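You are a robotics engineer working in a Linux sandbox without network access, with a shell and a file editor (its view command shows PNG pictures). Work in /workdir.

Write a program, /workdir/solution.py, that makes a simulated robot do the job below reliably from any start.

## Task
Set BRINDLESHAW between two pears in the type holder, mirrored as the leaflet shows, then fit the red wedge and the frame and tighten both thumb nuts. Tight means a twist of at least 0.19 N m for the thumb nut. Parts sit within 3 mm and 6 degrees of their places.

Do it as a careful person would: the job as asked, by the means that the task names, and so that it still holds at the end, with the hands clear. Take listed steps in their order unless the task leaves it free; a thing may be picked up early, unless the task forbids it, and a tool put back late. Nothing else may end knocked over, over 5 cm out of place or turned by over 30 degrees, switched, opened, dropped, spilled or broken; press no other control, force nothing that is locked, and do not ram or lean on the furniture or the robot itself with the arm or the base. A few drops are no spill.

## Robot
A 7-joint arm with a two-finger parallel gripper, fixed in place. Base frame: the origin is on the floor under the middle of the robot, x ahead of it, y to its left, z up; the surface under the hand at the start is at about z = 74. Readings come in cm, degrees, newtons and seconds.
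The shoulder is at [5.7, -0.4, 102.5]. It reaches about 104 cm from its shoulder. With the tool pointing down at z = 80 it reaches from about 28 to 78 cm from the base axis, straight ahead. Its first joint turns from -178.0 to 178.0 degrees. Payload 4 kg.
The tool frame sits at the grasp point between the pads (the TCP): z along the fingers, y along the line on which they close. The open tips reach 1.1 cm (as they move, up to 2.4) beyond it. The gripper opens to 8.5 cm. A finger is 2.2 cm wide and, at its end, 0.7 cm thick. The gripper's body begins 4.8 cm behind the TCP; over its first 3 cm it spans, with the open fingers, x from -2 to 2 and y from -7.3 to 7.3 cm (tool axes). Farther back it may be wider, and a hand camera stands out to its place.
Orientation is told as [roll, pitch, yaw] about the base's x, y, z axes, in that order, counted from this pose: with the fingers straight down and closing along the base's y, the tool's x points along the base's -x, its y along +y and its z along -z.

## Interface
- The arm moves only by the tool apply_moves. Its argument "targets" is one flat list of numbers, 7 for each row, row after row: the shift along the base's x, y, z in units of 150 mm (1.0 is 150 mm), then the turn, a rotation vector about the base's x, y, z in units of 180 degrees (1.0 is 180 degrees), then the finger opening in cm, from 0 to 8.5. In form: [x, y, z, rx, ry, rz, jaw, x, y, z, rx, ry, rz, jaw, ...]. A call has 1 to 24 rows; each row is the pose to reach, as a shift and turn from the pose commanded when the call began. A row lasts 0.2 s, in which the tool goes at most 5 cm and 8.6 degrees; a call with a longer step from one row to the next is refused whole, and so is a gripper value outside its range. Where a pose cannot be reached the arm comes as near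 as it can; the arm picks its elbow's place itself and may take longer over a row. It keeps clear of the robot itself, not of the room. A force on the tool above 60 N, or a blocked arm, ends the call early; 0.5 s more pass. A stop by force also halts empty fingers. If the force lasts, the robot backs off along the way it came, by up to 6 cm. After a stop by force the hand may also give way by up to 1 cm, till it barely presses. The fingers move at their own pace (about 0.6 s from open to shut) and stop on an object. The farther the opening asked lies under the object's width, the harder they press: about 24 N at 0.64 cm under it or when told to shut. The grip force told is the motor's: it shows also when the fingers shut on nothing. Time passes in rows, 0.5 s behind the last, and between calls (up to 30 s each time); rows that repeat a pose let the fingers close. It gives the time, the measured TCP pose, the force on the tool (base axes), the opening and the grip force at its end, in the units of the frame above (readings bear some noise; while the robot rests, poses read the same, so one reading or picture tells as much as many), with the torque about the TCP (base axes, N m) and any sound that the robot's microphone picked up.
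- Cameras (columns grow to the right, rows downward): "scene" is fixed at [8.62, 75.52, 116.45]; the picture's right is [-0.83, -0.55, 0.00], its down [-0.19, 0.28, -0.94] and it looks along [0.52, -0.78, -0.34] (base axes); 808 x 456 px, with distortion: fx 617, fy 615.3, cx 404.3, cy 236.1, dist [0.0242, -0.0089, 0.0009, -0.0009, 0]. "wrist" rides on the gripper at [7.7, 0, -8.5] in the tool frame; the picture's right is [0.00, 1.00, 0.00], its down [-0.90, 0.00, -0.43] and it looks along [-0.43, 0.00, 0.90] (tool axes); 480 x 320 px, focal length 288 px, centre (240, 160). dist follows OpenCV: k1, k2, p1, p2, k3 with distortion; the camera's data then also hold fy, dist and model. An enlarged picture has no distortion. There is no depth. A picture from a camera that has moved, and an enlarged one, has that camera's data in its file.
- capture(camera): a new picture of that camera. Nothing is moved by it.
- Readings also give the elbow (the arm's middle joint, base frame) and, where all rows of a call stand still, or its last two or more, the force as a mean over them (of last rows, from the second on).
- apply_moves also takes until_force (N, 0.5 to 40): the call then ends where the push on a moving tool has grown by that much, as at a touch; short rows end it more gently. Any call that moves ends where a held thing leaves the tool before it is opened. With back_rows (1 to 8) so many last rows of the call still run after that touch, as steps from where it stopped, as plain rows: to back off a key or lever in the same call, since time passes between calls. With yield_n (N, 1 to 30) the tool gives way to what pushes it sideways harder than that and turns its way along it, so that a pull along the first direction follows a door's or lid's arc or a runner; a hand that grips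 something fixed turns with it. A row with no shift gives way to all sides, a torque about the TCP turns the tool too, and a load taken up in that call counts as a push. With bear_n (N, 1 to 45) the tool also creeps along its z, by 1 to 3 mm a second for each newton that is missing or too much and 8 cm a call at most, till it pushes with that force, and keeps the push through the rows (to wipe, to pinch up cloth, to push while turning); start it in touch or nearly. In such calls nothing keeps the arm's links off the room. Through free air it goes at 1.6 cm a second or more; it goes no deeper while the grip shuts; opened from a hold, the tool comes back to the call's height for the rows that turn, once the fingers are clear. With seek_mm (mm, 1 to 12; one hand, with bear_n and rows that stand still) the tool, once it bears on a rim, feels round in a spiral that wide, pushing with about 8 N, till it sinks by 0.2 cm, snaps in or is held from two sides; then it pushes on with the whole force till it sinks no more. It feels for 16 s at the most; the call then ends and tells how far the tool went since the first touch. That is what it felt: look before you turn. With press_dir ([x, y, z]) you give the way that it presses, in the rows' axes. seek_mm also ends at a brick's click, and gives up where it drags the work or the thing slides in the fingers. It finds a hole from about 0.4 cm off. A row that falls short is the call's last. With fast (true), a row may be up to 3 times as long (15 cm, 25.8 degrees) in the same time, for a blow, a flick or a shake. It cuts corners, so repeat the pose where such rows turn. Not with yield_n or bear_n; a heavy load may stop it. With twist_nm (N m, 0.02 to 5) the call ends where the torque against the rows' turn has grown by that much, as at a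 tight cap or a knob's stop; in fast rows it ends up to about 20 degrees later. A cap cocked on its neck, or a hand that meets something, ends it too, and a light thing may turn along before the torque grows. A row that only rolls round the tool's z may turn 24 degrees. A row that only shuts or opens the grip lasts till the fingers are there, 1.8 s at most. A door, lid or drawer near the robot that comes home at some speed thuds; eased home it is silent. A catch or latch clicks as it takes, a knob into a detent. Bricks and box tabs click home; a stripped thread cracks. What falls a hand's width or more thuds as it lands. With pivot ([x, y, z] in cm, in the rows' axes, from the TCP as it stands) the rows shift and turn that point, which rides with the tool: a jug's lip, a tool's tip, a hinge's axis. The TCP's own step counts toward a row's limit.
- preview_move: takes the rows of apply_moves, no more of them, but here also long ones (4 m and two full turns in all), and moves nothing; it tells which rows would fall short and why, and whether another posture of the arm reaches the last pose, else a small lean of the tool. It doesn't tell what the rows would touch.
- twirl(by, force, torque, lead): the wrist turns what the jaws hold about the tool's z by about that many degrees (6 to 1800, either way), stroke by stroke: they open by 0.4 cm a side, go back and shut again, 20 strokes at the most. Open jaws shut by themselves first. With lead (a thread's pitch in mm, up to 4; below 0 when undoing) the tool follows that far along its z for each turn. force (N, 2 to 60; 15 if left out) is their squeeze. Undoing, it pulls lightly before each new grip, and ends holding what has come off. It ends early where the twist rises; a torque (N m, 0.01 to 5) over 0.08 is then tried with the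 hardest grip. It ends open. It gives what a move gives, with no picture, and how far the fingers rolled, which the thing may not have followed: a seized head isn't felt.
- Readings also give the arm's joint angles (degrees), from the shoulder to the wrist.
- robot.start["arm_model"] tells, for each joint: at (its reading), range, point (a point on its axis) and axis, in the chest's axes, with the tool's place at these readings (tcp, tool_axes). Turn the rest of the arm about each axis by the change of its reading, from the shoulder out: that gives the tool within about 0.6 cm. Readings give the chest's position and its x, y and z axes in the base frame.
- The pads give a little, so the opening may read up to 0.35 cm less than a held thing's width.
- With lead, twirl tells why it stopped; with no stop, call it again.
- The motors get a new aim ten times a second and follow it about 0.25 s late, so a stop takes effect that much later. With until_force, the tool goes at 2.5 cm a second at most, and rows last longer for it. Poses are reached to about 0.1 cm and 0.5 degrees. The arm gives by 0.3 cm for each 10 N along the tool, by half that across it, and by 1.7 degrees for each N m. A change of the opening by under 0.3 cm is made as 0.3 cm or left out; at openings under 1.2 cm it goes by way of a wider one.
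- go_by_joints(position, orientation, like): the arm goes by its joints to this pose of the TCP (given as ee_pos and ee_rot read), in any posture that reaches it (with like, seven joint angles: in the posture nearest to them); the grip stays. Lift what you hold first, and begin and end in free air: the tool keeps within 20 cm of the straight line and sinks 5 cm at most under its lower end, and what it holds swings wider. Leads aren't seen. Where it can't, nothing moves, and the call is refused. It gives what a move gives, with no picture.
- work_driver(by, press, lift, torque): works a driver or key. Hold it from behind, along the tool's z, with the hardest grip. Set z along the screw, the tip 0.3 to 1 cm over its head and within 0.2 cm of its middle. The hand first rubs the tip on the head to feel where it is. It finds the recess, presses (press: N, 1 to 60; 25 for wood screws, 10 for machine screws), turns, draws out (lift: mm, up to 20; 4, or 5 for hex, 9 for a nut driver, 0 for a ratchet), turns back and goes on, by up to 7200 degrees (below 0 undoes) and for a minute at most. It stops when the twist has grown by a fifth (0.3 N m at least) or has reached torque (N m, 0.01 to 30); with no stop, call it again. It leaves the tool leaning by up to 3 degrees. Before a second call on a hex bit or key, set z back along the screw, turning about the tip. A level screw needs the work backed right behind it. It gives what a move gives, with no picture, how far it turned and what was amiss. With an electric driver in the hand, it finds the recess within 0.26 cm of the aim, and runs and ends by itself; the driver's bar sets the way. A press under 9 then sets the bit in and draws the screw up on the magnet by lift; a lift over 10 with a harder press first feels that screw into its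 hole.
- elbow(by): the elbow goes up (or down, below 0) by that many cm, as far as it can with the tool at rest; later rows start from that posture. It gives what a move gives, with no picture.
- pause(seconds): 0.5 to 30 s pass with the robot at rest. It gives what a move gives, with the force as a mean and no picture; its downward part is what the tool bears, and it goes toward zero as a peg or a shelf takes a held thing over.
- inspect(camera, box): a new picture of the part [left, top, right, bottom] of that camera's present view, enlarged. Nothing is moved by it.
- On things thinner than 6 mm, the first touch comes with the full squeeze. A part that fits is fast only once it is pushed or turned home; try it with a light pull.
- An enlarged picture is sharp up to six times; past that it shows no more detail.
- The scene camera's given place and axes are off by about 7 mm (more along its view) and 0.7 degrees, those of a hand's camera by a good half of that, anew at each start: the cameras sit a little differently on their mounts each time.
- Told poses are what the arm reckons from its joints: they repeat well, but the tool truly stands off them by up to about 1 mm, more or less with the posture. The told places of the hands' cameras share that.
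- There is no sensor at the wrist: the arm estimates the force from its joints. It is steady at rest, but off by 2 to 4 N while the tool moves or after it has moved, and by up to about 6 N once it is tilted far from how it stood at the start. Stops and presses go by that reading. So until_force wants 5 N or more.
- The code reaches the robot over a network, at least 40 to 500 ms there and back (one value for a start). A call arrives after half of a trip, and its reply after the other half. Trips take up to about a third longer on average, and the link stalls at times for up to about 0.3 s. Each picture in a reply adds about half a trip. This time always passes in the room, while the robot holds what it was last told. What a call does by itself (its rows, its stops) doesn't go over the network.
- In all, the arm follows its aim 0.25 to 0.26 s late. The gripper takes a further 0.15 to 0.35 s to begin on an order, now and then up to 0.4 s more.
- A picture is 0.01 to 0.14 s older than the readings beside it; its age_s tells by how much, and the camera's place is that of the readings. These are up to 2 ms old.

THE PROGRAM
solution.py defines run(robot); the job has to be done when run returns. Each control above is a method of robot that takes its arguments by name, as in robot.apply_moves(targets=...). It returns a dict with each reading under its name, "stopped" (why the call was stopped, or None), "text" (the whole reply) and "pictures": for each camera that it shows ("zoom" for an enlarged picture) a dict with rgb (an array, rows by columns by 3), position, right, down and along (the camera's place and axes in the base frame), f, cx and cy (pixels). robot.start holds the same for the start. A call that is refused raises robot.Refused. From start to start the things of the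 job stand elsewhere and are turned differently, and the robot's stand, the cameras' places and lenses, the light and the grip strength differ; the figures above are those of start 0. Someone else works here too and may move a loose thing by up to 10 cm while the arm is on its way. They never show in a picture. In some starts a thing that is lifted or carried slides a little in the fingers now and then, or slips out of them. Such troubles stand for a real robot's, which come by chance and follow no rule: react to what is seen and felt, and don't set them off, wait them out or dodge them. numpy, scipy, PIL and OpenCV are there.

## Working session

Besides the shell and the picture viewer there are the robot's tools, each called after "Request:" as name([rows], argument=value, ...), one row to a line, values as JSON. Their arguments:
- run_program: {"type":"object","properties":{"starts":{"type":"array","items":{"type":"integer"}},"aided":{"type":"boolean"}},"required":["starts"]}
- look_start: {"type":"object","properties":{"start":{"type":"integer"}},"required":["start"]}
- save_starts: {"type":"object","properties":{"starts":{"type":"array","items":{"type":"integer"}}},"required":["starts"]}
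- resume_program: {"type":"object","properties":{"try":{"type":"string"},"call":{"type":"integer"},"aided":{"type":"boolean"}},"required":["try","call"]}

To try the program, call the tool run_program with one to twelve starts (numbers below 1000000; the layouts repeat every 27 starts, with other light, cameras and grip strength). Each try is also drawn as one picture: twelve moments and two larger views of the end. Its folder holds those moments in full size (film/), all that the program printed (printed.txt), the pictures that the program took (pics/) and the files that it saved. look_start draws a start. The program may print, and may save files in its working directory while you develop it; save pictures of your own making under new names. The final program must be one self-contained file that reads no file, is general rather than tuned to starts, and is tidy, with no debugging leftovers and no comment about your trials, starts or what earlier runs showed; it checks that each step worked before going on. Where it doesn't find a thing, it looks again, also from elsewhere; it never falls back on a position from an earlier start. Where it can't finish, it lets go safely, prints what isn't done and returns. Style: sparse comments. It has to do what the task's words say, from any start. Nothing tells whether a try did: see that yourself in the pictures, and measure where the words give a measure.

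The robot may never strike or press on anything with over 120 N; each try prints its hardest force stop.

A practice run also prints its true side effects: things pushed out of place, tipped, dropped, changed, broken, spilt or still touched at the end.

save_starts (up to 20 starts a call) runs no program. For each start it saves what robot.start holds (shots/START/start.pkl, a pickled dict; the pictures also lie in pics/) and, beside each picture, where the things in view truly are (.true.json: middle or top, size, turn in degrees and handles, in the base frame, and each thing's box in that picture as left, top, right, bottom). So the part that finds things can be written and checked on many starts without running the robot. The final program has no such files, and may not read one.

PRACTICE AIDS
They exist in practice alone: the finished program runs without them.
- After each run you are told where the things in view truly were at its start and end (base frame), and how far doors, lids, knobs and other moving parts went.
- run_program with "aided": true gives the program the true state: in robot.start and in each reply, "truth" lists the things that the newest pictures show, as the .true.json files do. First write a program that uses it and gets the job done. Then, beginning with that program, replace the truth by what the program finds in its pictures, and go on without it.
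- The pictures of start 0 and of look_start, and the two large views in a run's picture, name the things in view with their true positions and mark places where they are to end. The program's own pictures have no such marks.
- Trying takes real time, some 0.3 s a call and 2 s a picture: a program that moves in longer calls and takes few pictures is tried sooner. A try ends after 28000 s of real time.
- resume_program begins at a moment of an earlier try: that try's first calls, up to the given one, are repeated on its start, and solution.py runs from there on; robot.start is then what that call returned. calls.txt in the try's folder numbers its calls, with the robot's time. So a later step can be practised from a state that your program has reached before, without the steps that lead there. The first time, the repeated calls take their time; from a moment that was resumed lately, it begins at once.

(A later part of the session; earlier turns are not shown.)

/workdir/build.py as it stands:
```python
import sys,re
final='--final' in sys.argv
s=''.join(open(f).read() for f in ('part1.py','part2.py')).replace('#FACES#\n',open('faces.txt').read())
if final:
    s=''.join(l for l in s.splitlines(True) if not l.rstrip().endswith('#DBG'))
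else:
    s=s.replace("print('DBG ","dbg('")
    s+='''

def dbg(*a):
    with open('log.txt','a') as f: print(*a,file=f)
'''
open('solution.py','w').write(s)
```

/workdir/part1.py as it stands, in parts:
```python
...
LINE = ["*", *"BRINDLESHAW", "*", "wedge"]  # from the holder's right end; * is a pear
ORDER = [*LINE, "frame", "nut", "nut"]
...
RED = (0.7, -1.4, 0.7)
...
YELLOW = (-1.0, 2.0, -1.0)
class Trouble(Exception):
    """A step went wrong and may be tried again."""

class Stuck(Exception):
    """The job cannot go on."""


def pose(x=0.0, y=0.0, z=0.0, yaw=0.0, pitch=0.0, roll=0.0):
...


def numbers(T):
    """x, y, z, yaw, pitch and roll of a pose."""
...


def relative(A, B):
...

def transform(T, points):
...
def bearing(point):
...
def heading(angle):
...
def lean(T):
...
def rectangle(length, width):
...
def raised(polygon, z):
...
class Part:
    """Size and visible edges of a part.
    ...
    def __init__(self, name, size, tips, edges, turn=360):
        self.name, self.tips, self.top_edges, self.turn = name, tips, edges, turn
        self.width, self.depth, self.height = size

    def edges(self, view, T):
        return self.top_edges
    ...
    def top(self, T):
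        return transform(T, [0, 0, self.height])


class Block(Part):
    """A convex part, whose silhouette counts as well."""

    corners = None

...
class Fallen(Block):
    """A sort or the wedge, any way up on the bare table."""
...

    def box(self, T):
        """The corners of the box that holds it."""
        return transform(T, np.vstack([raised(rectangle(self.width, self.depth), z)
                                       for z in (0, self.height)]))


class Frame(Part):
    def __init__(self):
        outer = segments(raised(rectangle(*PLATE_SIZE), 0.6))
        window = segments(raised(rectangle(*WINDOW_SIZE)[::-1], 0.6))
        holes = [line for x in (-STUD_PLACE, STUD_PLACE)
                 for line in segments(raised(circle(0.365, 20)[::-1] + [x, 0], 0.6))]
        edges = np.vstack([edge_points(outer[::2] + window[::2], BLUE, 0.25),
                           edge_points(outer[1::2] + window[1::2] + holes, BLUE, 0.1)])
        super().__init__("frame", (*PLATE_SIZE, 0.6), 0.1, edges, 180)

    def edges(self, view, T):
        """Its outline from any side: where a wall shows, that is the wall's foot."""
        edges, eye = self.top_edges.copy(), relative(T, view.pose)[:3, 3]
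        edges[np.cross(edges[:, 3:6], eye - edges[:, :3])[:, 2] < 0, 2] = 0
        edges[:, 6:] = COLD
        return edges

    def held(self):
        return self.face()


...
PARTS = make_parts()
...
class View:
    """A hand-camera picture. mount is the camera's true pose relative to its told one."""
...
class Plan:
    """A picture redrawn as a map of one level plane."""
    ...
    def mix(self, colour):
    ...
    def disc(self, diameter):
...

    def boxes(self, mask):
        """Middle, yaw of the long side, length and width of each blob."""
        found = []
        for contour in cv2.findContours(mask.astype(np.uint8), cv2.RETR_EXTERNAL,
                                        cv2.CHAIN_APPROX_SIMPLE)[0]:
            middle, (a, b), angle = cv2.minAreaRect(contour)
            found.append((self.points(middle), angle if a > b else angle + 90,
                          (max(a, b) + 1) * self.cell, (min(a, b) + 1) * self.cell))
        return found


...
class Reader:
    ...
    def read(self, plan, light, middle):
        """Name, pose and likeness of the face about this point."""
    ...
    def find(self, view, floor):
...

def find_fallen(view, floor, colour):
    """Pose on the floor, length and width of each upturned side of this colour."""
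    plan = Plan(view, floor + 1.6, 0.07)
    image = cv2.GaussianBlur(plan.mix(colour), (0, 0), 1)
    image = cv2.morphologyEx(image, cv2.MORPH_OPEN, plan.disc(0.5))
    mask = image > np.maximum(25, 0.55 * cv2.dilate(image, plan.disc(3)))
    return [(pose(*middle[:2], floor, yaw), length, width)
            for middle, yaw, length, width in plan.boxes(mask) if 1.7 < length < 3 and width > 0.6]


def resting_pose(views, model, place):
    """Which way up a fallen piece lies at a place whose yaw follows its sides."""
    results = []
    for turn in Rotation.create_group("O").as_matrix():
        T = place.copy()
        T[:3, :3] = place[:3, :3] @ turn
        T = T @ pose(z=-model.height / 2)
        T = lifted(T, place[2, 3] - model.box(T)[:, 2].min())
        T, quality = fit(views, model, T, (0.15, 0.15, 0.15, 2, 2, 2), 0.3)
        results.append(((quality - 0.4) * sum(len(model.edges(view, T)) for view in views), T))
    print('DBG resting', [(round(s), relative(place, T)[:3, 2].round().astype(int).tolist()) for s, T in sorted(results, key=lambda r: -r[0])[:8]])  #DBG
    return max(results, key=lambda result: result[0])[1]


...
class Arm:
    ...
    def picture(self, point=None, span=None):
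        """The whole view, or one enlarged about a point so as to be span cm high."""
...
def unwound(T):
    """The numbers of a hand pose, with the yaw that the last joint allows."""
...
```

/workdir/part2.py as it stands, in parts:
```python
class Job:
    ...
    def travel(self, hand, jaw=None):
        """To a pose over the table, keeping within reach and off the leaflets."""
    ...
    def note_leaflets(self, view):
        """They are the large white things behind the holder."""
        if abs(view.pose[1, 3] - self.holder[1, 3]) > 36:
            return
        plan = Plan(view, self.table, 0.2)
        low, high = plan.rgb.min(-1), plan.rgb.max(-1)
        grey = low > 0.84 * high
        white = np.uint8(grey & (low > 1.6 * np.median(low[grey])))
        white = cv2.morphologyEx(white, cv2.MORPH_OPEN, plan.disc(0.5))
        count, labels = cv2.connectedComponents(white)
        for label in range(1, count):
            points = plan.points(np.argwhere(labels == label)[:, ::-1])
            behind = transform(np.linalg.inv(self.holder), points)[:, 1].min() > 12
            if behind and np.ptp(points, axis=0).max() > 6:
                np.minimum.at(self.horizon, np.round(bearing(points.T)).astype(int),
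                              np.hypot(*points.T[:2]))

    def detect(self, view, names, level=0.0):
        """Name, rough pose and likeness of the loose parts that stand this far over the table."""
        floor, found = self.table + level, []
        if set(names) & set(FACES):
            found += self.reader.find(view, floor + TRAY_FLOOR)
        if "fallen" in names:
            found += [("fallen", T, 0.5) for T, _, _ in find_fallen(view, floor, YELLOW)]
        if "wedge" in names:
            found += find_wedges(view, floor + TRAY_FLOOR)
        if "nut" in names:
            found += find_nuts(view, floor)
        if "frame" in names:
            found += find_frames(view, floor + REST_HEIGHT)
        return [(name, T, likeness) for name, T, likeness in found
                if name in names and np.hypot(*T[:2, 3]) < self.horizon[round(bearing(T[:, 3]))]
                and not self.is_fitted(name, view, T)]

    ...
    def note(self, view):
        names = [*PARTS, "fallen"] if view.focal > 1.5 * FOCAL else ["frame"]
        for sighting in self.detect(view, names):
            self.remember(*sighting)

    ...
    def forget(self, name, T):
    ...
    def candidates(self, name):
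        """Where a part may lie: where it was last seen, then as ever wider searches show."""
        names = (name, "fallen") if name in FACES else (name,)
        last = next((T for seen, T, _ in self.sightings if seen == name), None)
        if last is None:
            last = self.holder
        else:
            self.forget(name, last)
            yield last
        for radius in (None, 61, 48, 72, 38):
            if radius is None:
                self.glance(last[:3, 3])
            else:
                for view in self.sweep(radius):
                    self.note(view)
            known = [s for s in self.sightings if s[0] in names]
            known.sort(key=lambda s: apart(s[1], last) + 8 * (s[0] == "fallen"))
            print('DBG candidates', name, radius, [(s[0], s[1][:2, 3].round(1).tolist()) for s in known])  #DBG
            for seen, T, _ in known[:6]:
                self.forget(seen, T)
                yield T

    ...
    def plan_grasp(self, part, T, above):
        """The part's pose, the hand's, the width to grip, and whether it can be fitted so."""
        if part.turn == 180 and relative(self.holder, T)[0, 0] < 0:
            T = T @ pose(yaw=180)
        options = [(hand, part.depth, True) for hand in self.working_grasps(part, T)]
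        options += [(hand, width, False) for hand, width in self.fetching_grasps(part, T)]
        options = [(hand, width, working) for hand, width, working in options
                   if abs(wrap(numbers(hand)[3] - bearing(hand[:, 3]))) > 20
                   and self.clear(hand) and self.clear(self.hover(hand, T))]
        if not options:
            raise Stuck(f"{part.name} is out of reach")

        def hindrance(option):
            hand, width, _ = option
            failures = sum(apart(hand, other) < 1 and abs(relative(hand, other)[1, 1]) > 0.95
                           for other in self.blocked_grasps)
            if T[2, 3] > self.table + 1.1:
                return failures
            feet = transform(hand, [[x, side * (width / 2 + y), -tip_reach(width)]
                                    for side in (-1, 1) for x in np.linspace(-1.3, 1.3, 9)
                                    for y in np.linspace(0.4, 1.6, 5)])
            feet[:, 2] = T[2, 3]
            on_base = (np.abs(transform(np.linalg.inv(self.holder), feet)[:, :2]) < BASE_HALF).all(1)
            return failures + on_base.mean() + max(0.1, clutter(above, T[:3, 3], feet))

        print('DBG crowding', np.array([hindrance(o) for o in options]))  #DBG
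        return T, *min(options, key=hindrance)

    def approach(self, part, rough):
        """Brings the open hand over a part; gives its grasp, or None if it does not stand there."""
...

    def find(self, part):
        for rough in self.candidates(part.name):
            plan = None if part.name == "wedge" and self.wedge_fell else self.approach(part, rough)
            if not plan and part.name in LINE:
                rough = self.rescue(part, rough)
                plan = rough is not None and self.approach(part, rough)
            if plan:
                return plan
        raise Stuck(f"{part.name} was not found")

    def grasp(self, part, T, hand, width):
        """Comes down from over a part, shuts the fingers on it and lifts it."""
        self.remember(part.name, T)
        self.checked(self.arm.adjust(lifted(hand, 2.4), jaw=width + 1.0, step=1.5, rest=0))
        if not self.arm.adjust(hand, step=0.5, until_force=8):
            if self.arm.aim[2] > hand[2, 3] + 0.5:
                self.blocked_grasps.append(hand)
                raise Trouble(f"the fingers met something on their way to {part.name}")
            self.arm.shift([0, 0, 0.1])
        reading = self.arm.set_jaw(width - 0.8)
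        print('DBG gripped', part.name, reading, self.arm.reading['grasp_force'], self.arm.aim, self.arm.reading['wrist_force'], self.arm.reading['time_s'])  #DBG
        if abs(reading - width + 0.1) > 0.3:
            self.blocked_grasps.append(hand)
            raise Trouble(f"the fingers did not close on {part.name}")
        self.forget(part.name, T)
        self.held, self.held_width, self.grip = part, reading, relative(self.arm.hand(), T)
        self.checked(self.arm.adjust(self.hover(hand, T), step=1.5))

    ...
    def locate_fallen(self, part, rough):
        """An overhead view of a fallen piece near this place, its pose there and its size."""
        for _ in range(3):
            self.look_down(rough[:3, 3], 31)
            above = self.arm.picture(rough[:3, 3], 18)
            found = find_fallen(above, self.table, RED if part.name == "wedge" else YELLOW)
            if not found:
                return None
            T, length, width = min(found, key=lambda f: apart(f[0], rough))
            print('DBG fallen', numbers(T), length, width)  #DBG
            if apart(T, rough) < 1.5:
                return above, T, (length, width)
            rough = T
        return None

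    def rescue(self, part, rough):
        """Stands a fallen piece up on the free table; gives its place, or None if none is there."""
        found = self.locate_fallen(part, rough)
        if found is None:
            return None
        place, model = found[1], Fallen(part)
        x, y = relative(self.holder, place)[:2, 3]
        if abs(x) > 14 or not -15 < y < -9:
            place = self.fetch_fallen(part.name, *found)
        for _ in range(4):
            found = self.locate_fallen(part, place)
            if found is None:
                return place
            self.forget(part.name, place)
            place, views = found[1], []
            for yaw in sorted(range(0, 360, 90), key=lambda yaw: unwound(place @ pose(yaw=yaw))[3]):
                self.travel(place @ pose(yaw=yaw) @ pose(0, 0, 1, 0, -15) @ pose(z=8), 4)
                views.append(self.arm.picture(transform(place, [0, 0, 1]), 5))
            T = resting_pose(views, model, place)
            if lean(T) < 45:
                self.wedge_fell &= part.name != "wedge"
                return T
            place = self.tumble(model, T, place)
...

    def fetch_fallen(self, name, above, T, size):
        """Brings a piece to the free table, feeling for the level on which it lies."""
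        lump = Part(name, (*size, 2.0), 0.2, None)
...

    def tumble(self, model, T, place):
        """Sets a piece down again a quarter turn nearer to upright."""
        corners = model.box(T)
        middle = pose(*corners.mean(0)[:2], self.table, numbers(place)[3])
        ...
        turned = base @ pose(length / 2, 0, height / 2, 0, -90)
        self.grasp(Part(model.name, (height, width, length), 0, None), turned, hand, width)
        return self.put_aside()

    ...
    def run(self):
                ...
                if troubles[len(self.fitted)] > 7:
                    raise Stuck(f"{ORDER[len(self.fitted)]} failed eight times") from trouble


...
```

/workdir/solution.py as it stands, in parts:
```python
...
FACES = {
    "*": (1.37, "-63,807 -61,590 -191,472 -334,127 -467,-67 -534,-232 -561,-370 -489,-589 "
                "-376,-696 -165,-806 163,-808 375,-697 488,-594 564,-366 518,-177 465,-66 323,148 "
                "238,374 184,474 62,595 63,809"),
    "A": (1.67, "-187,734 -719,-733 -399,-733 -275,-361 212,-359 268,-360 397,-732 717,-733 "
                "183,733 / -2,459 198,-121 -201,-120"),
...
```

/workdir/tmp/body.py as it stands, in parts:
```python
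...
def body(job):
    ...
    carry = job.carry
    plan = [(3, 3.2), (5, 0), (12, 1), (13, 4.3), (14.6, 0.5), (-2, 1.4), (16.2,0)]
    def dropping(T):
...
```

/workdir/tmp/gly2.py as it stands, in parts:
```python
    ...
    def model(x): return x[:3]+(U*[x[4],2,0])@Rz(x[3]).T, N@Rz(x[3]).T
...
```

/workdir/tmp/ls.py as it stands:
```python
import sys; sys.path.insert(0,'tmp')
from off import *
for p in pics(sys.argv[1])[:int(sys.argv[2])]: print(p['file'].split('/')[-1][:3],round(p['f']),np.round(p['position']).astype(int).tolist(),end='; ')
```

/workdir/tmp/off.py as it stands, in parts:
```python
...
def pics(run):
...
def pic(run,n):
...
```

```bash
cd /workdir && grep -v -E "elbow|^ bring|^line|frame off" runs/031_start13/log.txt | cut -c1-150 | head -100;  python3 tmp/ls.py 031_start13 50 | tr ';' '\n' | grep -E " 55[23] " | tr '\n' ';'
```

```text
crowding [0.1 0.1 0.1 0.1 0.1 0.1 0.1 0.1 0.1 0.1 0.1 0.1 0.1 0.1 0.1 0.1]
examine nut [75.64 13.31 74.01  0.   -0.    0.  ] 0.95
crowding [0.1 0.1 0.1 0.1 0.1 0.1 0.1 0.1 0.1 0.1 0.1 0.1 0.1 0.1 0.1 0.1]
gripped nut 2.55 38.0 [ 75.64  13.31  76.64 129.98   0.     0.  ] [-1.5, 0.7, 2.2] 775.9
INJECT 3 3.2 [ 59.63  -3.05  83.81 276.02   0.     0.  ] 782.8
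TROUBLE nut left the fingers 791.2 [ 59.63  -3.05  88.81 276.02   0.     0.  ] [-15.7, 40.8, -22.2, 80.7, 16.8, 61.4, 86.0]
not seen from above nut [59.63 -3.05 73.98  0.   -0.    0.  ]
candidates nut None [('nut', [76.6, -23.0])]
crowding [0.1 0.1 0.1 0.1 0.1 0.1 0.1 0.1]
examine nut [ 76.6  -23.06  74.     0.    -0.     0.  ] 0.93
crowding [0.1 0.1 0.1 0.1 0.1 0.1 0.1 0.1]
gripped nut 2.49 37.6 [ 76.09 -22.91  76.8  163.24  25.5    0.  ] [0.1, 0.7, 0.0] 814.3
held nut [ 0.05  0.03  0.05 -0.    0.14  0.02] 0.74 tight 0.69  820.2
crowding [0.1 0.1 0.1 0.1 0.1 0.1 0.1 0.1 0.1 0.1 0.1 0.1 0.1 0.1 0.1 0.1]
examine nut [44.95 -0.01 74.03  0.   -0.    0.  ] 0.96
crowding [0.1 0.1 0.1 0.1 0.1 0.1 0.1 0.1 0.1 0.1 0.1 0.1 0.1 0.1 0.1 0.1]
gripped nut 2.61 38.3 [ 44.95  -0.01  76.66 179.98   0.     0.  ] [-3.1, 1.7, 2.2] 845.6
INJECT 5 0 [ 56.43  -5.05  83.81 276.02   0.     0.  ] 851.3
TROUBLE nut left the fingers 859.5 [ 56.43  -5.05  88.81 276.02   0.     0.  ] [-32.2, 44.0, -46.6, 86.7, 34.0, 64.2, 74.4]
crowding [0 0 0 0 0 0 0 0 0 0 0 0 0 0 0 0 0 0]
examine nut [56.27 -5.01 78.32  0.   -0.    0.  ] 0.97
crowding [0 0 0 0 0 0 0 0 0 0 0 0 0 0 0 0 0 0]
gripped nut 2.55 38.0 [ 56.27  -5.01  80.95 174.91   0.     0.  ] [-1.1, -0.4, 0.6] 875.1
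INJECT 12 1 [ 57.42 -12.05  83.81 276.02   0.     0.  ] 880.8
TROUBLE nut left the fingers 889.1 [ 57.42 -12.05  88.81 276.02   0.     0.  ] [-38.1, 46.5, -46.6, 81.7, 35.1, 66.9, 82.6]
crowding [0 0 0 0 0 0 0 0 0 0 0 0 0 0 0 0 0 0]
examine nut [ 57.33 -12.04  77.22   0.    -0.     0.  ] 0.96
crowding [0 0 0 0 0 0 0 0 0 0 0 0 0 0 0 0 0 0]
TROUBLE the fingers met something on their way to nut 902.5 [ 57.33 -12.11  80.62 168.3   -0.2   -0.3 ] [-22.3, 45.7, -14.8, 87.0, 13.6, 49.4, -8.9]
crowding [1 0 0 0 0 0 0 0 0 0 0 0 0 1 0 0 0 0]
examine nut [ 57.36 -12.04  77.25   0.    -0.     0.  ] 0.77
crowding [1 0 0 0 0 0 0 0 0 0 0 0 0 1 0 0 0 0]
TROUBLE the fingers met something on their way to nut 917.7 [ 57.35 -11.99  80.44 138.2    0.1    0.1 ] [-17.2, 44.8, -6.8, 87.5, 6.6, 48.1, -33.8]
crowding [1 1 0 0 0 0 0 0 0 0 1 0 0 1 1 0 0 0]
examine nut [ 57.34 -12.    77.23   0.    -0.     0.  ] 0.99
crowding [1 1 0 0 0 0 0 0 0 0 1 0 0 1 1 0 0 0]
TROUBLE the fingers met something on their way to nut 933.6 [ 57.4  -12.09  80.63 198.2    0.    -0.1 ] [-26.1, 46.8, -21.9, 86.9, 20.5, 50.3, 15.5]
crowding [1 1 1 0 0 0 0 0 0 1 1 0 0 1 1 1 0 0]
examine nut [ 57.34 -12.06  77.24   0.    -0.     0.  ] 0.88
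crowding [1 1 1 0 0 0 0 0 0 1 1 0 0 1 1 1 0 0]
gripped nut 2.55 38.1 [ 57.34 -12.06  79.87 108.13   0.     0.  ] [-1.6, -2.2, 0.1] 952.1
INJECT 13 4.3 [ 60.72 -13.05  83.81 276.02   0.     0.  ] 960.3
TROUBLE nut left the fingers 968.5 [ 60.72 -13.05  88.81 276.02   0.     0.  ] [-35.0, 49.4, -43.4, 73.5, 33.5, 69.6, 86.8]
crowding [0.1 0.1 0.1 0.1 0.1 0.1 0.1 0.1 0.1 0.1 0.1 0.1 0.1 0.1 0.1 0.1 0.1 0.1 0.1 0.1]
examine nut [ 65.76 -12.81  74.02   0.    -0.     0.  ] 0.99
crowding [0.1 0.1 0.1 0.1 0.1 0.1 0.1 0.1 0.1 0.1 0.1 0.1 0.1 0.1 0.1 0.1 0.1 0.1 0.1 0.1]
gripped nut 2.52 37.7 [ 65.76 -12.81  76.65 168.98   0.     0.  ] [-4.2, 0.4, 1.3] 984.2
INJECT 14.6 0.5 [ 56.92 -14.65  83.81 276.02   0.     0.  ] 990.0
TROUBLE nut left the fingers 998.2 [ 56.92 -14.65  88.81 276.02   0.     0.  ] [-39.2, 45.2, -42.3, 81.4, 31.5, 65.3, 88.3]
crowding [0.38 0.19 0.47 0.1  0.32 0.12 0.12 0.32 0.1  0.47 0.19 0.12 0.32 0.33 0.38 0.21 0.42 0.1  0.36]
examine nut [ 60.25 -22.43  74.02   0.    -0.     0.  ] 0.96
crowding [0.38 0.19 0.47 0.1  0.31 0.1  0.1  0.31 0.1  0.47 0.19 0.13 0.32 0.34 0.38 0.22 0.42 0.1  0.36]
gripped nut 2.55 37.8 [ 60.25 -22.43  76.65  99.58   0.     0.  ] [-0.1, 0.4, 1.7] 1015.8
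INJECT -2 1.4 [ 57.83   1.95  83.81 276.02   0.     0.  ] 1024.5
TROUBLE nut left the fingers 1032.7 [ 57.83   1.95  88.81 276.02   0.     0.  ] [-21.3, 43.6, -41.7, 84.2, 30.7, 63.6, 70.2]
crowding [0.1  0.16 0.14 0.44 0.44 0.71 0.71 0.44 0.44 0.14 0.16 0.21 0.18 0.1  0.11 0.12 0.38 0.32]
examine nut [62.98  1.62 74.07  0.   -0.    0.  ] 1.0
crowding [0.1  0.13 0.12 0.44 0.4  0.6  0.6  0.4  0.44 0.12 0.13 0.2  0.17 0.1  0.1  0.11 0.34 0.31]
gripped nut 2.61 38.5 [ 62.98   1.62  76.7  181.48   0.     0.  ] [-1.8, 1.0, 2.3] 1047.8
INJECT 16.2 0 [ 56.42 -16.25  83.81 276.02   0.     0.  ] 1053.6
TROUBLE nut left the fingers 1061.7 [ 56.42 -16.25  88.81 276.02   0.     0.  ] [-40.5, 44.8, -41.2, 81.4, 30.3, 65.0, 90.8]
not seen from above nut [ 56.42 -16.25  73.98   0.    -0.     0.  ]
candidates nut None []
candidates nut 61 []
candidates nut 48 []
candidates nut 72 []
candidates nut 38 []
 454 553 [76, 13, 105]; 467 553 [60, -3, 105]; 475 553 [77, -23, 105]; 505 553 [56, -5, 105]; 520 553 [57, -12, 105]; 563 553 [61, -13, 105]; 578 553 [57, -15, 105]; 593 553 [58, 2, 105]; 607 553 [56, -16, 105];
```

```bash
cd /workdir && python3 tmp/m.py tmp/a.png 2 1.3 runs/031_start13/pics/{467,607,610,612}_*.png
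```

```text
(no output)
```

View /workdir/tmp/a.png

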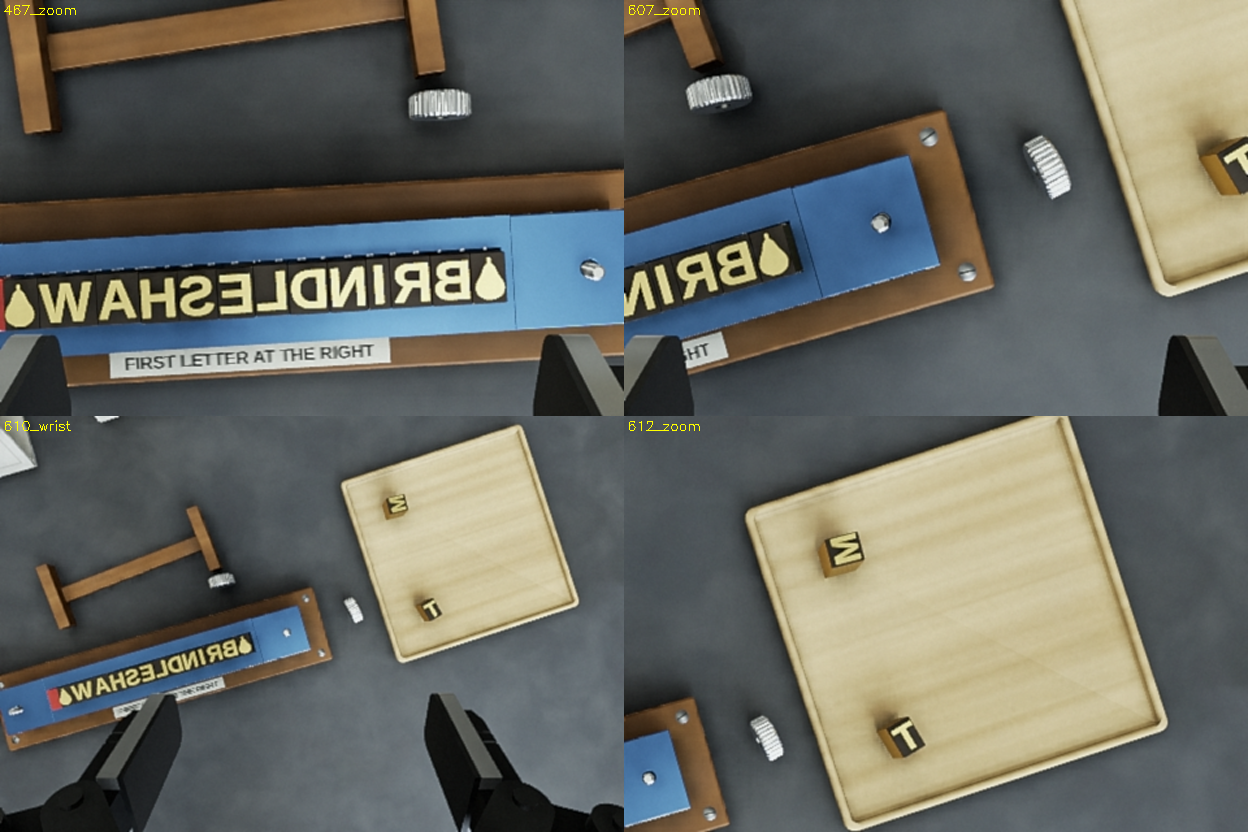

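```bash
cd /workdir && python3 - <<'E'
s=open('part1.py').read()
old=s[s.index('def find_fallen'):s.index('def resting_pose')]
new='''def find_fallen(view, floor, kind):
    """Pose on the floor, length and width of each upturned side of a sort, wedge or nut."""
    plan = Plan(view, floor + 1.6, 0.07)
    if kind == "nut":
        image = cv2.GaussianBlur(plan.rgb.min(-1), (0, 0), 2)
        image = cv2.morphologyEx(image, cv2.MORPH_TOPHAT, plan.disc(2.1))
        share, shortest = 0.35, 2.2
    else:
        image = cv2.GaussianBlur(plan.mix(RED if kind == "wedge" else YELLOW), (0, 0), 1)
        share, shortest = 0.55, 1.7
    image = cv2.morphologyEx(image, cv2.MORPH_OPEN, plan.disc(0.5))
    mask = image > np.maximum(25, share * cv2.dilate(image, plan.disc(3)))
    return [(pose(*middle[:2], floor, yaw), length, width)
            for middle, yaw, length, width in plan.boxes(mask)
            if shortest < length < 3 and 0.6 < width < (1.9 if kind == "nut" else 3)]


'''
s=s.replace(old,new)
old=s[s.index('\n    def box(self, T):'):s.index('\n\nclass Frame')]
s=s.replace(old,'')
s=s.replace('''        return transform(T, [0, 0, self.height])
''','''        return transform(T, [0, 0, self.height])

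    def box(self, T):
        """The corners of the box that holds it."""
        return transform(T, np.vstack([raised(rectangle(self.width, self.depth), z)
                                       for z in (0, self.height)]))
''')
s=s.replace('''        self.width, self.depth, self.height = size
''','''        self.width, self.depth, self.height = size
        self.kind = "sort" if name in FACES else name
''')
open('part1.py','w').write(s)
s=open('part2.py').read()
s=s.replace('''        if "fallen" in names:
            found += [("fallen", T, 0.5) for T, _, _ in find_fallen(view, floor, YELLOW)]
''','''        for kind in ("sort", "nut"):
            if f"fallen {kind}" in names:
                found += [(f"fallen {kind}", T, 0.5) for T, _, _ in find_fallen(view, floor, kind)]
''')
s=s.replace('''names = [*PARTS, "fallen"] if''','''names = [*PARTS, "fallen sort", "fallen nut"] if''')
s=s.replace('''names = (name, "fallen") if name in FACES else (name,)''','''names = (name, f"fallen {PARTS[name].kind}")''')
s=s.replace('''8 * (s[0] == "fallen")''','''8 * (s[0] != name)''')
s=s.replace('''if not plan and part.name in LINE:''','''if not plan and part.name != "frame":''')
s=s.replace('''find_fallen(above, self.table, RED if part.name == "wedge" else YELLOW)''','''find_fallen(above, self.table, part.kind)''')
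old=s[s.index('        place, model = found[1], Fallen(part)'):s.index('    def fetch_fallen')]
new='''        place = found[1]
        x, y = relative(self.holder, place)[:2, 3]
        if abs(x) > 14 or not -15 < y < -9:
            place = self.fetch_fallen(part.name, *found)
        for _ in range(4):
            found = self.locate_fallen(part, place)
            if found is None:
                return place
            self.forget(part.name, place)
            T = self.way_up(part, found[1])
            if lean(T) < 45:
                self.wedge_fell &= part.name != "wedge"
                return T
            place = self.tumble(part, T, found[1])
        raise Trouble(f"{part.name} could not be stood up")

    def way_up(self, part, place):
        """The pose of a fallen part on the free table."""
        if part.name == "nut":
            side = np.sign(place[:3, 1] @ heading(bearing(place[:, 3])))
            return place @ pose(z=part.width / 2, roll=90 * side) @ pose(z=-part.height / 2)
        views = []
        for yaw in sorted(range(0, 360, 90), key=lambda yaw: unwound(place @ pose(yaw=yaw))[3]):
            self.travel(place @ pose(yaw=yaw) @ pose(0, 0, 1, 0, -15) @ pose(z=8), 4)
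            views.append(self.arm.picture(transform(place, [0, 0, 1]), 5))
        return resting_pose(views, Fallen(part), place)

'''
s=s.replace(old,new)
s=s.replace('''    def tumble(self, model, T, place):''','''    def tumble(self, part, T, place):''')
s=s.replace('''corners = model.box(T)''','''corners = part.box(T)''')
s=s.replace('''Part(model.name, (height''','''Part(part.name, (height''')
s=s.replace('''> 7:
                    raise Stuck(f"{ORDER[len(self.fitted)]} failed eight times")''','''>= 12:
                    raise Stuck(f"{ORDER[len(self.fitted)]} failed twelve times")''')
open('part2.py','w').write(s)
E
python3 build.py; cat > tmp/f.py <<'E'
import sys; sys.path.insert(0,'tmp')
from off import *
S=pickle.load(open('runs/023_start13/state.pkl','rb'))
for n in (467,607,611,612,613):
    v=View(pic('031_start13',n),S['mount'],S['tint'])
    print(n,[(numbers(T)[[0,1,3]],round(l,2),round(w,2)) for T,l,w in find_fallen(v,74,'nut')])
for run in sorted(glob.glob('runs/02[13]_*')):
    run=run[5:]
    S=pickle.load(open(f'runs/{run}/state.pkl','rb'))
    out=[]
    for p in pics(run)[:45]:
        if 560<p['f']<590:
            v=View(p,S['mount'],S['tint'])
            out+=[(T[:2,3].round().tolist(),round(l,1),round(w,1)) for T,l,w in find_fallen(v,74,'nut') if np.hypot(*T[:2,3])<S['horizon'][round(bearing(T[:,3]))]]
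    print(run,S['holder'][:2,3],out)
E
python3 tmp/f.py; grep -n 'part.name == "nut"\|name != "nut"' part2.py
```

```text
467 [(array([56.1 ,  7.53, 90.  ]), 2.24, 1.82), (array([63.59, -8.74, 90.  ]), 2.59, 1.26)]
607 [(array([ 53.89,  -2.41, 135.  ]), 2.64, 1.31), (array([56.43, -6.28, 90.  ]), 2.52, 1.75), (array([63.64, -8.83, 90.  ]), 2.73, 1.33), (array([ 56.71, -21.47,   9.09]), 2.65, 1.17), (array([ 45.4 , -26.12, 180.  ]), 2.24, 1.47)]
611 [(array([56.7 , -2.66, 90.  ]), 2.94, 1.19), (array([ 68.11,  -8.29, 180.  ]), 2.59, 1.05), (array([63.63, -8.82, 90.  ]), 2.66, 1.33), (array([ 52.78, -19.23, 153.43]), 2.26, 1.67), (array([ 68.71, -24.18, 180.  ]), 2.8, 1.05)]
612 [(array([ 56.69, -21.39,   9.46]), 2.67, 1.23), (array([ 50.38, -25.34,  63.43]), 2.48, 1.13)]
613 [(array([63.38, -8.74, 77.47]), 2.69, 0.99), (array([ 56.7 , -21.41,  11.31]), 2.65, 1.21)]
021_start10 [51.47 -4.96] [([46.0, -31.0], 2.5, 1.3), ([15.0, -52.0], 2.4, 1.4), ([57.0, -34.0], 2.5, 1.5), ([30.0, -45.0], 2.7, 1.3), ([52.0, 16.0], 2.3, 1.3), ([54.0, 32.0], 2.5, 1.8), ([67.0, 6.0], 2.7, 1.0), ([48.0, 41.0], 2.4, 1.4), ([57.0, 24.0], 2.6, 1.7), ([21.0, 51.0], 2.3, 1.3), ([48.0, 26.0], 2.8, 1.7)]
021_start2 [ 51.61 -10.03] [([51.0, -39.0], 2.3, 1.5), ([39.0, -48.0], 2.5, 1.2), ([53.0, -43.0], 2.4, 1.4), ([47.0, -47.0], 2.7, 1.5), ([30.0, -46.0], 2.9, 1.6), ([48.0, -46.0], 2.9, 1.0), ([42.0, -35.0], 2.8, 1.5), ([57.0, 25.0], 2.9, 1.3), ([62.0, 7.0], 2.9, 1.7), ([61.0, 26.0], 2.6, 1.1)]
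021_start4 [56.55  0.01] [([68.0, 16.0], 2.7, 1.7), ([53.0, 33.0], 2.3, 1.5), ([78.0, -9.0], 2.3, 0.9), ([68.0, -14.0], 2.9, 1.8), ([54.0, 0.0], 2.8, 1.6), ([54.0, -43.0], 2.5, 1.0)]
021_start5 [56.47 -0.06] [([64.0, 17.0], 2.3, 1.1), ([64.0, 17.0], 2.3, 1.0), ([64.0, 17.0], 2.7, 1.8), ([70.0, -7.0], 2.3, 1.7), ([66.0, -43.0], 2.9, 1.4), ([51.0, -42.0], 2.4, 1.4)]
021_start6 [ 51.52 -10.  ] [([43.0, -45.0], 2.7, 1.4), ([46.0, -48.0], 2.8, 1.9), ([61.0, -28.0], 2.7, 1.7), ([53.0, -19.0], 2.8, 1.1), ([60.0, -42.0], 2.5, 1.6), ([49.0, -38.0], 2.4, 1.2), ([63.0, 14.0], 2.6, 1.1), ([44.0, 15.0], 2.8, 1.8), ([58.0, 14.0], 2.3, 1.5), ([57.0, 29.0], 2.8, 1.5), ([61.0, 11.0], 2.8, 1.7), ([50.0, -1.0], 2.5, 1.2), ([57.0, 27.0], 2.2, 1.7), ([63.0, 16.0], 2.2, 1.3), ([49.0, 26.0], 2.7, 1.4)]
021_start8 [51.51 -4.99] [([51.0, -22.0], 2.7, 0.8), ([66.0, 14.0], 2.3, 0.8), ([67.0, -22.0], 2.2, 1.1), ([44.0, 15.0], 2.4, 1.1), ([64.0, 15.0], 2.8, 1.4), ([78.0, 37.0], 2.7, 1.6)]
023_start11 [51.54 -5.03] [([46.0, -32.0], 2.6, 1.6), ([44.0, -34.0], 2.7, 1.2), ([16.0, -53.0], 2.4, 1.2), ([50.0, -37.0], 2.7, 1.5), ([31.0, -46.0], 2.4, 1.3), ([56.0, -26.0], 2.6, 1.4), ([68.0, 15.0], 2.6, 1.7), ([53.0, -20.0], 2.6, 1.5), ([58.0, 22.0], 2.8, 1.7), ([43.0, 26.0], 3.0, 1.7), ([55.0, -5.0], 2.2, 1.3)]
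023_start13 [56.43 -0.05] [([52.0, -40.0], 2.3, 1.3), ([70.0, -39.0], 2.5, 0.7), ([70.0, -43.0], 2.2, 0.8), ([51.0, -44.0], 2.6, 1.2), ([53.0, -17.0], 2.7, 1.4), ([57.0, -15.0], 3.0, 1.7), ([54.0, 16.0], 2.4, 1.1), ([58.0, 15.0], 2.5, 1.6), ([48.0, 42.0], 2.2, 1.1), ([55.0, 34.0], 2.6, 1.5)]
023_start14 [61.47 -9.94] [([46.0, -33.0], 2.3, 1.4), ([50.0, -39.0], 2.7, 1.4), ([63.0, -25.0], 2.3, 1.6), ([31.0, -47.0], 2.2, 1.2), ([60.0, -42.0], 2.4, 1.6), ([60.0, -10.0], 2.5, 0.8), ([70.0, -22.0], 2.4, 1.2), ([54.0, 15.0], 2.3, 1.5), ([60.0, 5.0], 2.2, 1.1), ([58.0, -11.0], 2.2, 1.1), ([59.0, 33.0], 2.3, 1.4), ([62.0, 7.0], 2.6, 0.9), ([59.0, 33.0], 2.3, 1.5)]
023_start5 [56.48 -0.07] [([66.0, -43.0], 2.7, 1.4), ([54.0, 33.0], 2.5, 1.9)]
218:        level = rough[2, 3] - self.table - TRAY_FLOOR * (part.name != "nut")
262:        if part.name == "nut":
283:        if part.name == "nut":
473:        if part.name == "nut":
```

```bash
cd /workdir && python3 - <<'E'
s=open('part1.py').read()
old=s[s.index('def find_fallen'):s.index('def resting_pose')]
new='''def find_fallen(view, floor, kind):
    """Pose on the floor, length and width of each upturned side of a sort, wedge or nut."""
    plan = Plan(view, floor + 1.6, 0.07)
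    if kind == "nut":
        mask, shortest, widest = plan.white(0.15, 1.45), 2.2, 1.9
    else:
        image = cv2.GaussianBlur(plan.mix(RED if kind == "wedge" else YELLOW), (0, 0), 1)
        image = cv2.morphologyEx(image, cv2.MORPH_OPEN, plan.disc(0.5))
        mask = image > np.maximum(25, 0.55 * cv2.dilate(image, plan.disc(3)))
        shortest, widest = 1.7, 3
    return [(pose(*middle[:2], floor, yaw), length, width)
            for middle, yaw, length, width in plan.boxes(mask)
            if shortest < length < 3 and 0.6 < width < widest]


'''
s=s.replace(old,new)
s=s.replace('''    def boxes(self, mask):
''','''    def white(self, blur, contrast):
        """Where it is colourless and this much brighter than the grey table."""
        rgb = cv2.GaussianBlur(self.rgb, (0, 0), blur / self.cell)
        low = rgb.min(-1)
        grey = low > 0.84 * rgb.max(-1)
        white = np.uint8(grey & (low > contrast * np.median(low[grey] if grey.any() else low)))
        return cv2.morphologyEx(white, cv2.MORPH_OPEN, self.disc(0.5))

    def boxes(self, mask):
''')
open('part1.py','w').write(s)
s=open('part2.py').read()
old=s[s.index('        low, high = plan.rgb.min(-1), plan.rgb.max(-1)'):s.index('        for label in range(1, count)')]
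s=s.replace(old,'''        count, labels = cv2.connectedComponents(plan.white(0.02, 1.6))
''')
open('part2.py','w').write(s)
E
python3 build.py; python3 tmp/f.py
```

```text
467 [(array([ 53.77,  10.07, 149.04]), 2.77, 1.11), (array([63.59, -8.78, 90.  ]), 2.66, 1.26), (array([ 52.4 , -14.5 ,  26.57]), 2.39, 1.2)]
607 [(array([63.67, -8.76, 90.  ]), 2.45, 1.12), (array([ 56.69, -21.48,   7.59]), 2.71, 1.26)]
611 [(array([83.45,  6.76, 18.43]), 2.44, 1.04), (array([63.65, -8.72, 80.54]), 2.5, 1.16)]
612 [(array([ 56.68, -21.41,  10.62]), 2.66, 1.24)]
613 [(array([ 56.67, -21.42,  10.62]), 2.61, 1.21)]
021_start10 [51.47 -4.96] []
021_start2 [ 51.61 -10.03] []
021_start4 [56.55  0.01] []
021_start5 [56.47 -0.06] []
021_start6 [ 51.52 -10.  ] []
021_start8 [51.51 -4.99] [([67.0, -22.0], 2.3, 1.1)]
023_start11 [51.54 -5.03] [([68.0, 15.0], 2.5, 1.6)]
023_start13 [56.43 -0.05] []
023_start14 [61.47 -9.94] []
023_start5 [56.48 -0.07] []
```

```bash
cd /workdir && python3 - <<'E'
s=open('part1.py').read()
s=s.replace('''class Stuck(Exception):''','''class Unreachable(Trouble):
    """No grasp of a part is within reach."""


class Stuck(Exception):''')
open('part1.py','w').write(s)
s=open('part2.py').read()
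s=s.replace('''raise Stuck(f"{part.name} is out of reach")''','''raise Unreachable(f"{part.name} is out of reach")''')
old=s[s.index('    def find(self, part):'):s.index('    def grasp(self')]
new='''    def find(self, part):
        for rough in self.candidates(part.name):
            with contextlib.suppress(Unreachable):
                doubtful = part.name == "wedge" and self.wedge_fell
                plan = None if doubtful else self.approach(part, rough)
                if not plan and part.name != "frame":
                    rough = self.rescue(part, rough)
                    plan = rough is not None and self.approach(part, rough)
                if plan:
                    return plan
        raise Stuck(f"{part.name} was not found within reach")

'''
s=s.replace(old,new)
open('part2.py','w').write(s)
s=open('tmp/body.py').read()
s=s.replace("plan = [(3, 3.2), (5, 0), (12, 1), (13, 4.3), (14.6, 0.5), (-2, 1.4), (16.2,0)]","plan = [(3, 3.2), (16.2,0), (-3, 3.0), (6, 2.6), (8.9, 9), (0, -2.6), (14, 0.25)]")
open('tmp/body.py','w').write(s)
E
python3 resume.py 023_start13 tmp/body.py; sed -i 's/troubles\[len(self.fitted)\] >= 12/troubles[len(self.fitted)] > 25/' solution.py
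```

```text
(no output)
```

Request:
resume_program(try="023_start13", call=397)

```text
start 13: the program crashed; ended at 5901 s after 714 calls; force stops 0; side effects: none; picture: runs/032_start13/film.png
truly, at the start (base frame, cm): pear ornament middle [51.4, 34.6, 75.6], turned 122.0 degrees; letter b type middle [58.7, 31.1, 75.6], turned 30.0 degrees; letter r type middle [60.4, -28.7, 75.6], turned -90.0 degrees; letter i type middle [46.0, 32.7, 75.6], turned -75.0 degrees; letter n type middle [66.5, -39.9, 75.6], turned 106.0 degrees; letter d type middle [47.9, 27.3, 75.6], turned -73.0 degrees; letter l type middle [60.6, -34.4, 75.6], turned 174.0 degrees; letter e type middle [66.3, -34.2, 75.6], turned -82.0 degrees; letter s type middle [53.3, 29.2, 75.6], turned -61.0 degrees; letter h type middle [54.9, 41.9, 75.6], turned -82.0 degrees; letter a type middle [44.2, 38.1, 75.6], turned -157.0 degrees; letter w type middle [49.5, 40.0, 75.6], turned -84.0 degrees; pear ornament middle [60.8, -40.1, 75.6], turned -84.0 degrees; locking wedge middle [54.9, -34.6, 75.4], turned 2.0 degrees; locking frame middle [67.8, 0.3, 75.7], turned -85.0 degrees; thumb nut middle [75.7, 13.3, 74.5], turned -113.0 degrees
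truly, at the end (base frame, cm): pear ornament middle [56.5, -9.8, 77.2], turned -90.0 degrees; letter b type middle [56.5, -8.3, 77.2], turned -90.0 degrees; letter r type middle [56.5, -6.7, 77.2], turned -90.0 degrees; letter i type middle [56.5, -5.5, 77.2], turned -90.0 degrees; letter n type middle [56.5, -4.3, 77.2], turned -90.0 degrees; letter d type middle [56.5, -2.7, 77.2], turned -90.0 degrees; letter l type middle [56.5, -1.3, 77.2], turned -90.0 degrees; letter w type middle [56.5, 6.6, 77.2], turned -90.0 degrees; pear ornament middle [56.5, 8.4, 77.2], turned -90.0 degrees; locking wedge middle [56.5, 9.7, 77.0], turned 90.0 degrees; locking frame middle [56.5, 0.0, 76.9], turned -90.0 degrees; thumb nut middle [56.5, -14.0, 77.7], turned -108.0 degrees; thumb nut middle [56.3, -14.2, 78.7], turned 146.0 degrees; letter t type middle [54.7, -28.9, 75.6], turned -75.0 degrees; letter m type middle [66.1, -28.5, 75.6], turned -1.0 degrees; frame rest middle [68.1, 0.3, 74.7], turned -84.0 degrees
Trying again: nut left the fingers
Trying again: nut left the fingers
Trying again: nut left the fingers
Trying again: nut left the fingers
Trying again: nut left the fingers
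Trying again: nut left the fingers
Trying again: nut left the fingers
Trying again: the nut does not sit on its stud
Trying again: the nut does not sit on its stud
Trying again: the nut does not sit on its stud
Trying again: the nut does not sit on its stud
Trying again: the nut does not sit on its stud
Trying again: the nut does not sit on its stud
Trying again: the nut does not sit on its stud
Trying again: the nut does not sit on its stud
Trying again: the nut does not sit on its stud
Trying again: the nut does not sit on its stud
Trying again: the nut does not sit on its stud
Trying again: the nut does not sit on its stud
Trying again: the nut does not sit on its stud
Trying again: the nut does not sit on its stud
Trying again: the nut does not sit on its stud
Trying again: the nut does not sit on its stud
Trying again: the nut does not sit on its stud
Trying again: the nut does not sit on its stud
Trying again: the nut does not sit on its stud
Traceback (most recent call last):
  File "solution.py", line 1476, in run
    self.next_step()
    ~~~~~~~~~~~~~~^^
  File "solution.py", line 1453, in next_step
    self.fit_nut(1 if done == len(LINE) + 1 else -1)
    ~~~~~~~~~~~~^^^^^^^^^^^^^^^^^^^^^^^^^^^^^^^^^^^^
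  File "solution.py", line 1431, in fit_nut
    height = self.nut_height(seat, height - 0.1)
  File "solution.py", line 1406, in nut_height
    raise Trouble("the nut does not sit on its stud")
<run_path>.Trouble: the nut does not sit on its stud

The above exception was the direct cause of the following exception:

Traceback (most recent call last):
  File "solution.py", line 1550, in run
    body(job)
    ~~~~^^^^^
  File "solution.py", line 1539, in body
    job.run()
    ~~~~~~~^^
  File "solution.py", line 1483, in run
    raise Stuck(f"{ORDER[len(self.fitted)]} failed twelve times") from trouble
<run_path>.Stuck: nut failed twelve times
```

```bash
cd /workdir && grep -v -E "elbow|^ bring|^line|frame off|crowding" runs/032_start13/log.txt | cut -c1-150 | head -75
```

```text
examine nut [75.65 13.31 74.02  0.   -0.    0.  ] 0.96
gripped nut 2.55 37.7 [ 75.65  13.31  76.65 129.98   0.     0.  ] [-1.2, 1.2, 2.4] 775.8
INJECT 3 3.2 [ 59.63  -3.05  83.81 276.02   0.     0.  ] 782.8
TROUBLE nut left the fingers 791.1 [ 59.63  -3.05  88.81 276.02   0.     0.  ] [-15.9, 40.7, -22.3, 80.8, 16.6, 61.3, 86.2]
not seen from above nut [59.63 -3.05 73.98  0.   -0.    0.  ]
fallen [67.23 -3.11 73.98 90.   -0.    0.  ] 2.3800000000000003 1.7500000000000002
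fallen [ 59.23 -14.89  73.98  21.8   -0.     0.  ] 2.396762466430664 0.9669085121154786
fallen [53.35 -4.76 73.98 90.   -0.    0.  ] 2.7300000000000004 1.05
candidates nut None [('nut', [67.9, -3.0]), ('nut', [76.6, -23.0])]
examine nut [67.85 -3.06 74.5   0.   -0.    0.  ] 0.96
examine nut [67.87 -3.07 74.52  0.   -0.    0.  ] 0.97
gripped nut 2.49 38.2 [ 67.87  -3.07  77.15 117.41   0.     0.  ] [-2.6, 1.1, 0.2] 826.8
INJECT 16.2 0 [ 56.42 -16.25  83.81 276.02   0.     0.  ] 835.1
TROUBLE nut left the fingers 843.4 [ 56.42 -16.25  88.81 276.02   0.     0.  ] [-31.1, 40.1, -22.9, 82.2, 16.9, 60.9, 100.5]
examine nut [ 56.44 -19.75  74.01   0.    -0.     0.  ] 0.94
gripped nut 2.49 37.9 [ 56.44 -19.75  76.64  70.71   0.     0.  ] [-1.6, 0.7, -0.7] 860.3
INJECT -3 3.0 [ 59.43   2.95  83.81 276.02   0.     0.  ] 869.5
TROUBLE nut left the fingers 877.9 [ 59.43   2.95  88.81 276.02   0.     0.  ] [-10.7, 41.0, -24.7, 80.9, 18.5, 61.7, 78.6]
examine nut [65.27  3.34 74.02  0.   -0.    0.  ] 1.0
gripped nut 2.52 38.1 [ 65.27   3.34  76.65 182.93   0.     0.  ] [-1.7, 0.1, -0.3] 891.8
INJECT 6 2.6 [ 59.03  -6.05  83.81 276.02   0.     0.  ] 897.5
TROUBLE nut left the fingers 905.7 [ 59.03  -6.05  88.81 276.02   0.     0.  ] [-21.0, 41.0, -25.7, 81.3, 19.1, 61.7, 87.7]
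not seen from above nut [59.03 -6.05 73.98  0.   -0.    0.  ]
fallen [63.17 -6.02 73.98 75.96 -0.    0.  ] 2.6505789566040043 1.2754020881652832
fallen [63.07 -6.02 73.98 80.54 -0.    0.  ] 2.693807716369629 1.2207928276062012
fetch fallen 0.99 39.2 [ 63.1   -6.01  77.8  144.2   -0.2    0.1 ]
fallen [ 45.01  -0.03  73.98 180.    -0.     0.  ] 2.5200000000000005 1.05
gripped nut 2.61 38.0 [ 45.01   1.65  76.71 270.   -20.     0.  ] [-2.1, -1.8, 0.0] 951.9
examine nut [44.93 -0.1  74.07  0.   -0.    0.  ] 0.97
gripped nut 2.49 38.4 [ 44.93  -0.1   76.7  179.87   0.     0.  ] [-0.6, 0.3, 1.9] 986.7
INJECT 8.9 9 [ 65.42  -8.95  83.81 276.02   0.     0.  ] 992.4
TROUBLE nut left the fingers 1000.5 [ 65.42  -8.95  88.81 276.02   0.     0.  ] [-21.8, 50.9, -29.9, 63.0, 24.0, 72.1, 89.9]
examine nut [63.19 -9.24 74.02  0.   -0.    0.  ] 1.0
gripped nut 2.49 37.6 [ 63.19  -9.24  76.65 171.68   0.     0.  ] [-1.8, 0.6, -0.3] 1015.2
INJECT 0 -2.6 [ 53.83  -0.04  83.81 276.02   0.     0.  ] 1021.1
TROUBLE nut left the fingers 1029.3 [ 53.83  -0.04  88.81 276.02   0.     0.  ] [-20.7, 36.7, -33.0, 92.7, 22.8, 57.8, 76.3]
examine nut [49.31  0.05 74.02  0.   -0.    0.  ] 0.98
gripped nut 2.55 38.5 [ 49.31   0.05  76.65 180.06   0.     0.  ] [-1.5, -0.6, -0.2] 1043.1
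INJECT 14 0.25 [ 56.67 -14.05  83.81 276.02   0.     0.  ] 1048.9
TROUBLE nut left the fingers 1057.5 [ 56.67 -14.05  88.81 276.02   0.     0.  ] [-33.7, 42.0, -32.3, 82.2, 23.9, 62.9, 93.2]
examine failed nut [ 56.71 -13.98  76.58   0.    -0.     0.  ] 1 0.7946428571428571
candidates nut None [('nut', [76.6, -23.0])]
examine nut [ 76.62 -23.06  74.01   0.    -0.     0.  ] 0.95
gripped nut 2.49 38.0 [ 76.11 -22.91  76.81 163.25  25.5    0.  ] [-0.3, -1.1, 3.2] 1086.2
held nut [ 0.1   0.06  0.   -0.    0.09  0.02] 0.71 tight 0.66  1092.2
examine nut [44.98 -0.03 74.02  0.   -0.    0.  ] 0.96
gripped nut 2.61 38.3 [ 44.98  -0.03  76.65 179.96   0.     0.  ] [-1.0, -0.2, 1.2] 1117.4
held nut [ 0.09  0.05 -0.01 -0.    0.25  0.03] 0.9 tight 0.85  1123.1
nut [-0.   -0.06  1.58 -0.   -0.16  0.21] 0.91
twirl {'by': 1080, 'force': 15, 'torque': 0.15, 'lead': 1.0} 820.0 None [ 56.55 -14.05  81.34 -34.5    0.5   -0.2 ]
nut [ 0.04  0.01  1.63 -0.    0.08 -0.04] 0.81
twirl {'by': 1080, 'force': 15, 'torque': 0.15, 'lead': 1.0} 900.0 None [ 56.28 -13.97  81.26 -35.1   -0.3   -0.6 ]
nut [-0.02 -0.18  1.51 -0.   -0.64  0.53] 0.83
twirl {'by': 1080, 'force': 15, 'torque': 0.15, 'lead': 1.0} 900.0 None [ 56.23 -14.16  81.2  -36.    -0.1   -0.3 ]
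nut [ 0.18 -0.16  1.6  -0.    0.1   0.16] 0.8
TROUBLE the nut does not sit on its stud 1350.9 [ 56.23 -14.16  81.2  -36.    -0.1   -0.3 ] [13.5, 52.5, 52.7, 90.1, -45.8, 61.0, -164.5]
examine nut [ 56.27 -14.24  78.77   0.    -0.     0.  ] 0.96
gripped nut 2.49 37.6 [ 56.27 -14.24  81.4  165.8    0.     0.  ] [-0.9, -0.6, 1.1] 1372.3
held nut [ 0.01 -0.01 -0.02 -0.    0.39  0.12] 0.88 tight 0.83  1378.2
nut [ 0.04  0.02  1.55 -0.   -0.06  0.11] 0.92
twirl {'by': 1080, 'force': 15, 'torque': 0.15, 'lead': 1.0} 820.0 None [ 56.35 -13.79  81.33 -34.1    0.2   -0.5 ]
nut [-0.18 -0.08  1.47 -0.   -0.74  0.44] 0.84
twirl {'by': 1080, 'force': 15, 'torque': 0.15, 'lead': 1.0} 900.0 None [ 56.26 -13.94  81.18 -34.8   -0.4   -0.2 ]
nut [ 0.01  0.    1.57  0.   -0.05 -0.19] 0.83
twirl {'by': 1080, 'force': 15, 'torque': 0.15, 'lead': 1.0} 900.0 None [ 56.45 -13.79  81.19 -34.7    0.2   -0.2 ]
nut [-0.25 -0.04  1.45  0.   -0.96  0.48] 0.8
TROUBLE the nut does not sit on its stud 1607.5 [ 56.45 -13.79  81.19 -34.7    0.2   -0.2 ] [13.7, 52.7, 52.5, 89.5, -45.7, 61.5, -163.8]
examine nut [ 56.35 -13.73  78.77   0.    -0.     0.  ] 0.96
gripped nut 2.61 37.9 [ 56.35 -13.73  81.4  166.3    0.     0.  ] [-0.4, -1.2, 1.8] 1629.3
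held nut [ 0.01  0.04  0.06 -0.    0.29  0.02] 0.89 tight 0.84  1635.2
nut [ 0.06 -0.14  1.47 -0.    0.26  0.35] 0.91
twirl {'by': 1080, 'force': 15, 'torque': 0.15, 'lead': 1.0} 820.0 None [ 56.49 -14.16  81.3  -34.3   -0.1   -0.8 ]
nut [-0.02 -0.24  1.36 -0.   -1.01  1.16] 0.79
TROUBLE the nut does not sit on its stud 1715.2 [ 56.49 -14.16  81.3  -34.3   -0.1   -0.8 ] [13.7, 52.6, 52.5, 89.3, -45.0, 61.2, -163.9]
examine nut [ 56.08 -13.98  78.72   0.    -0.     0.  ] 0.95
```

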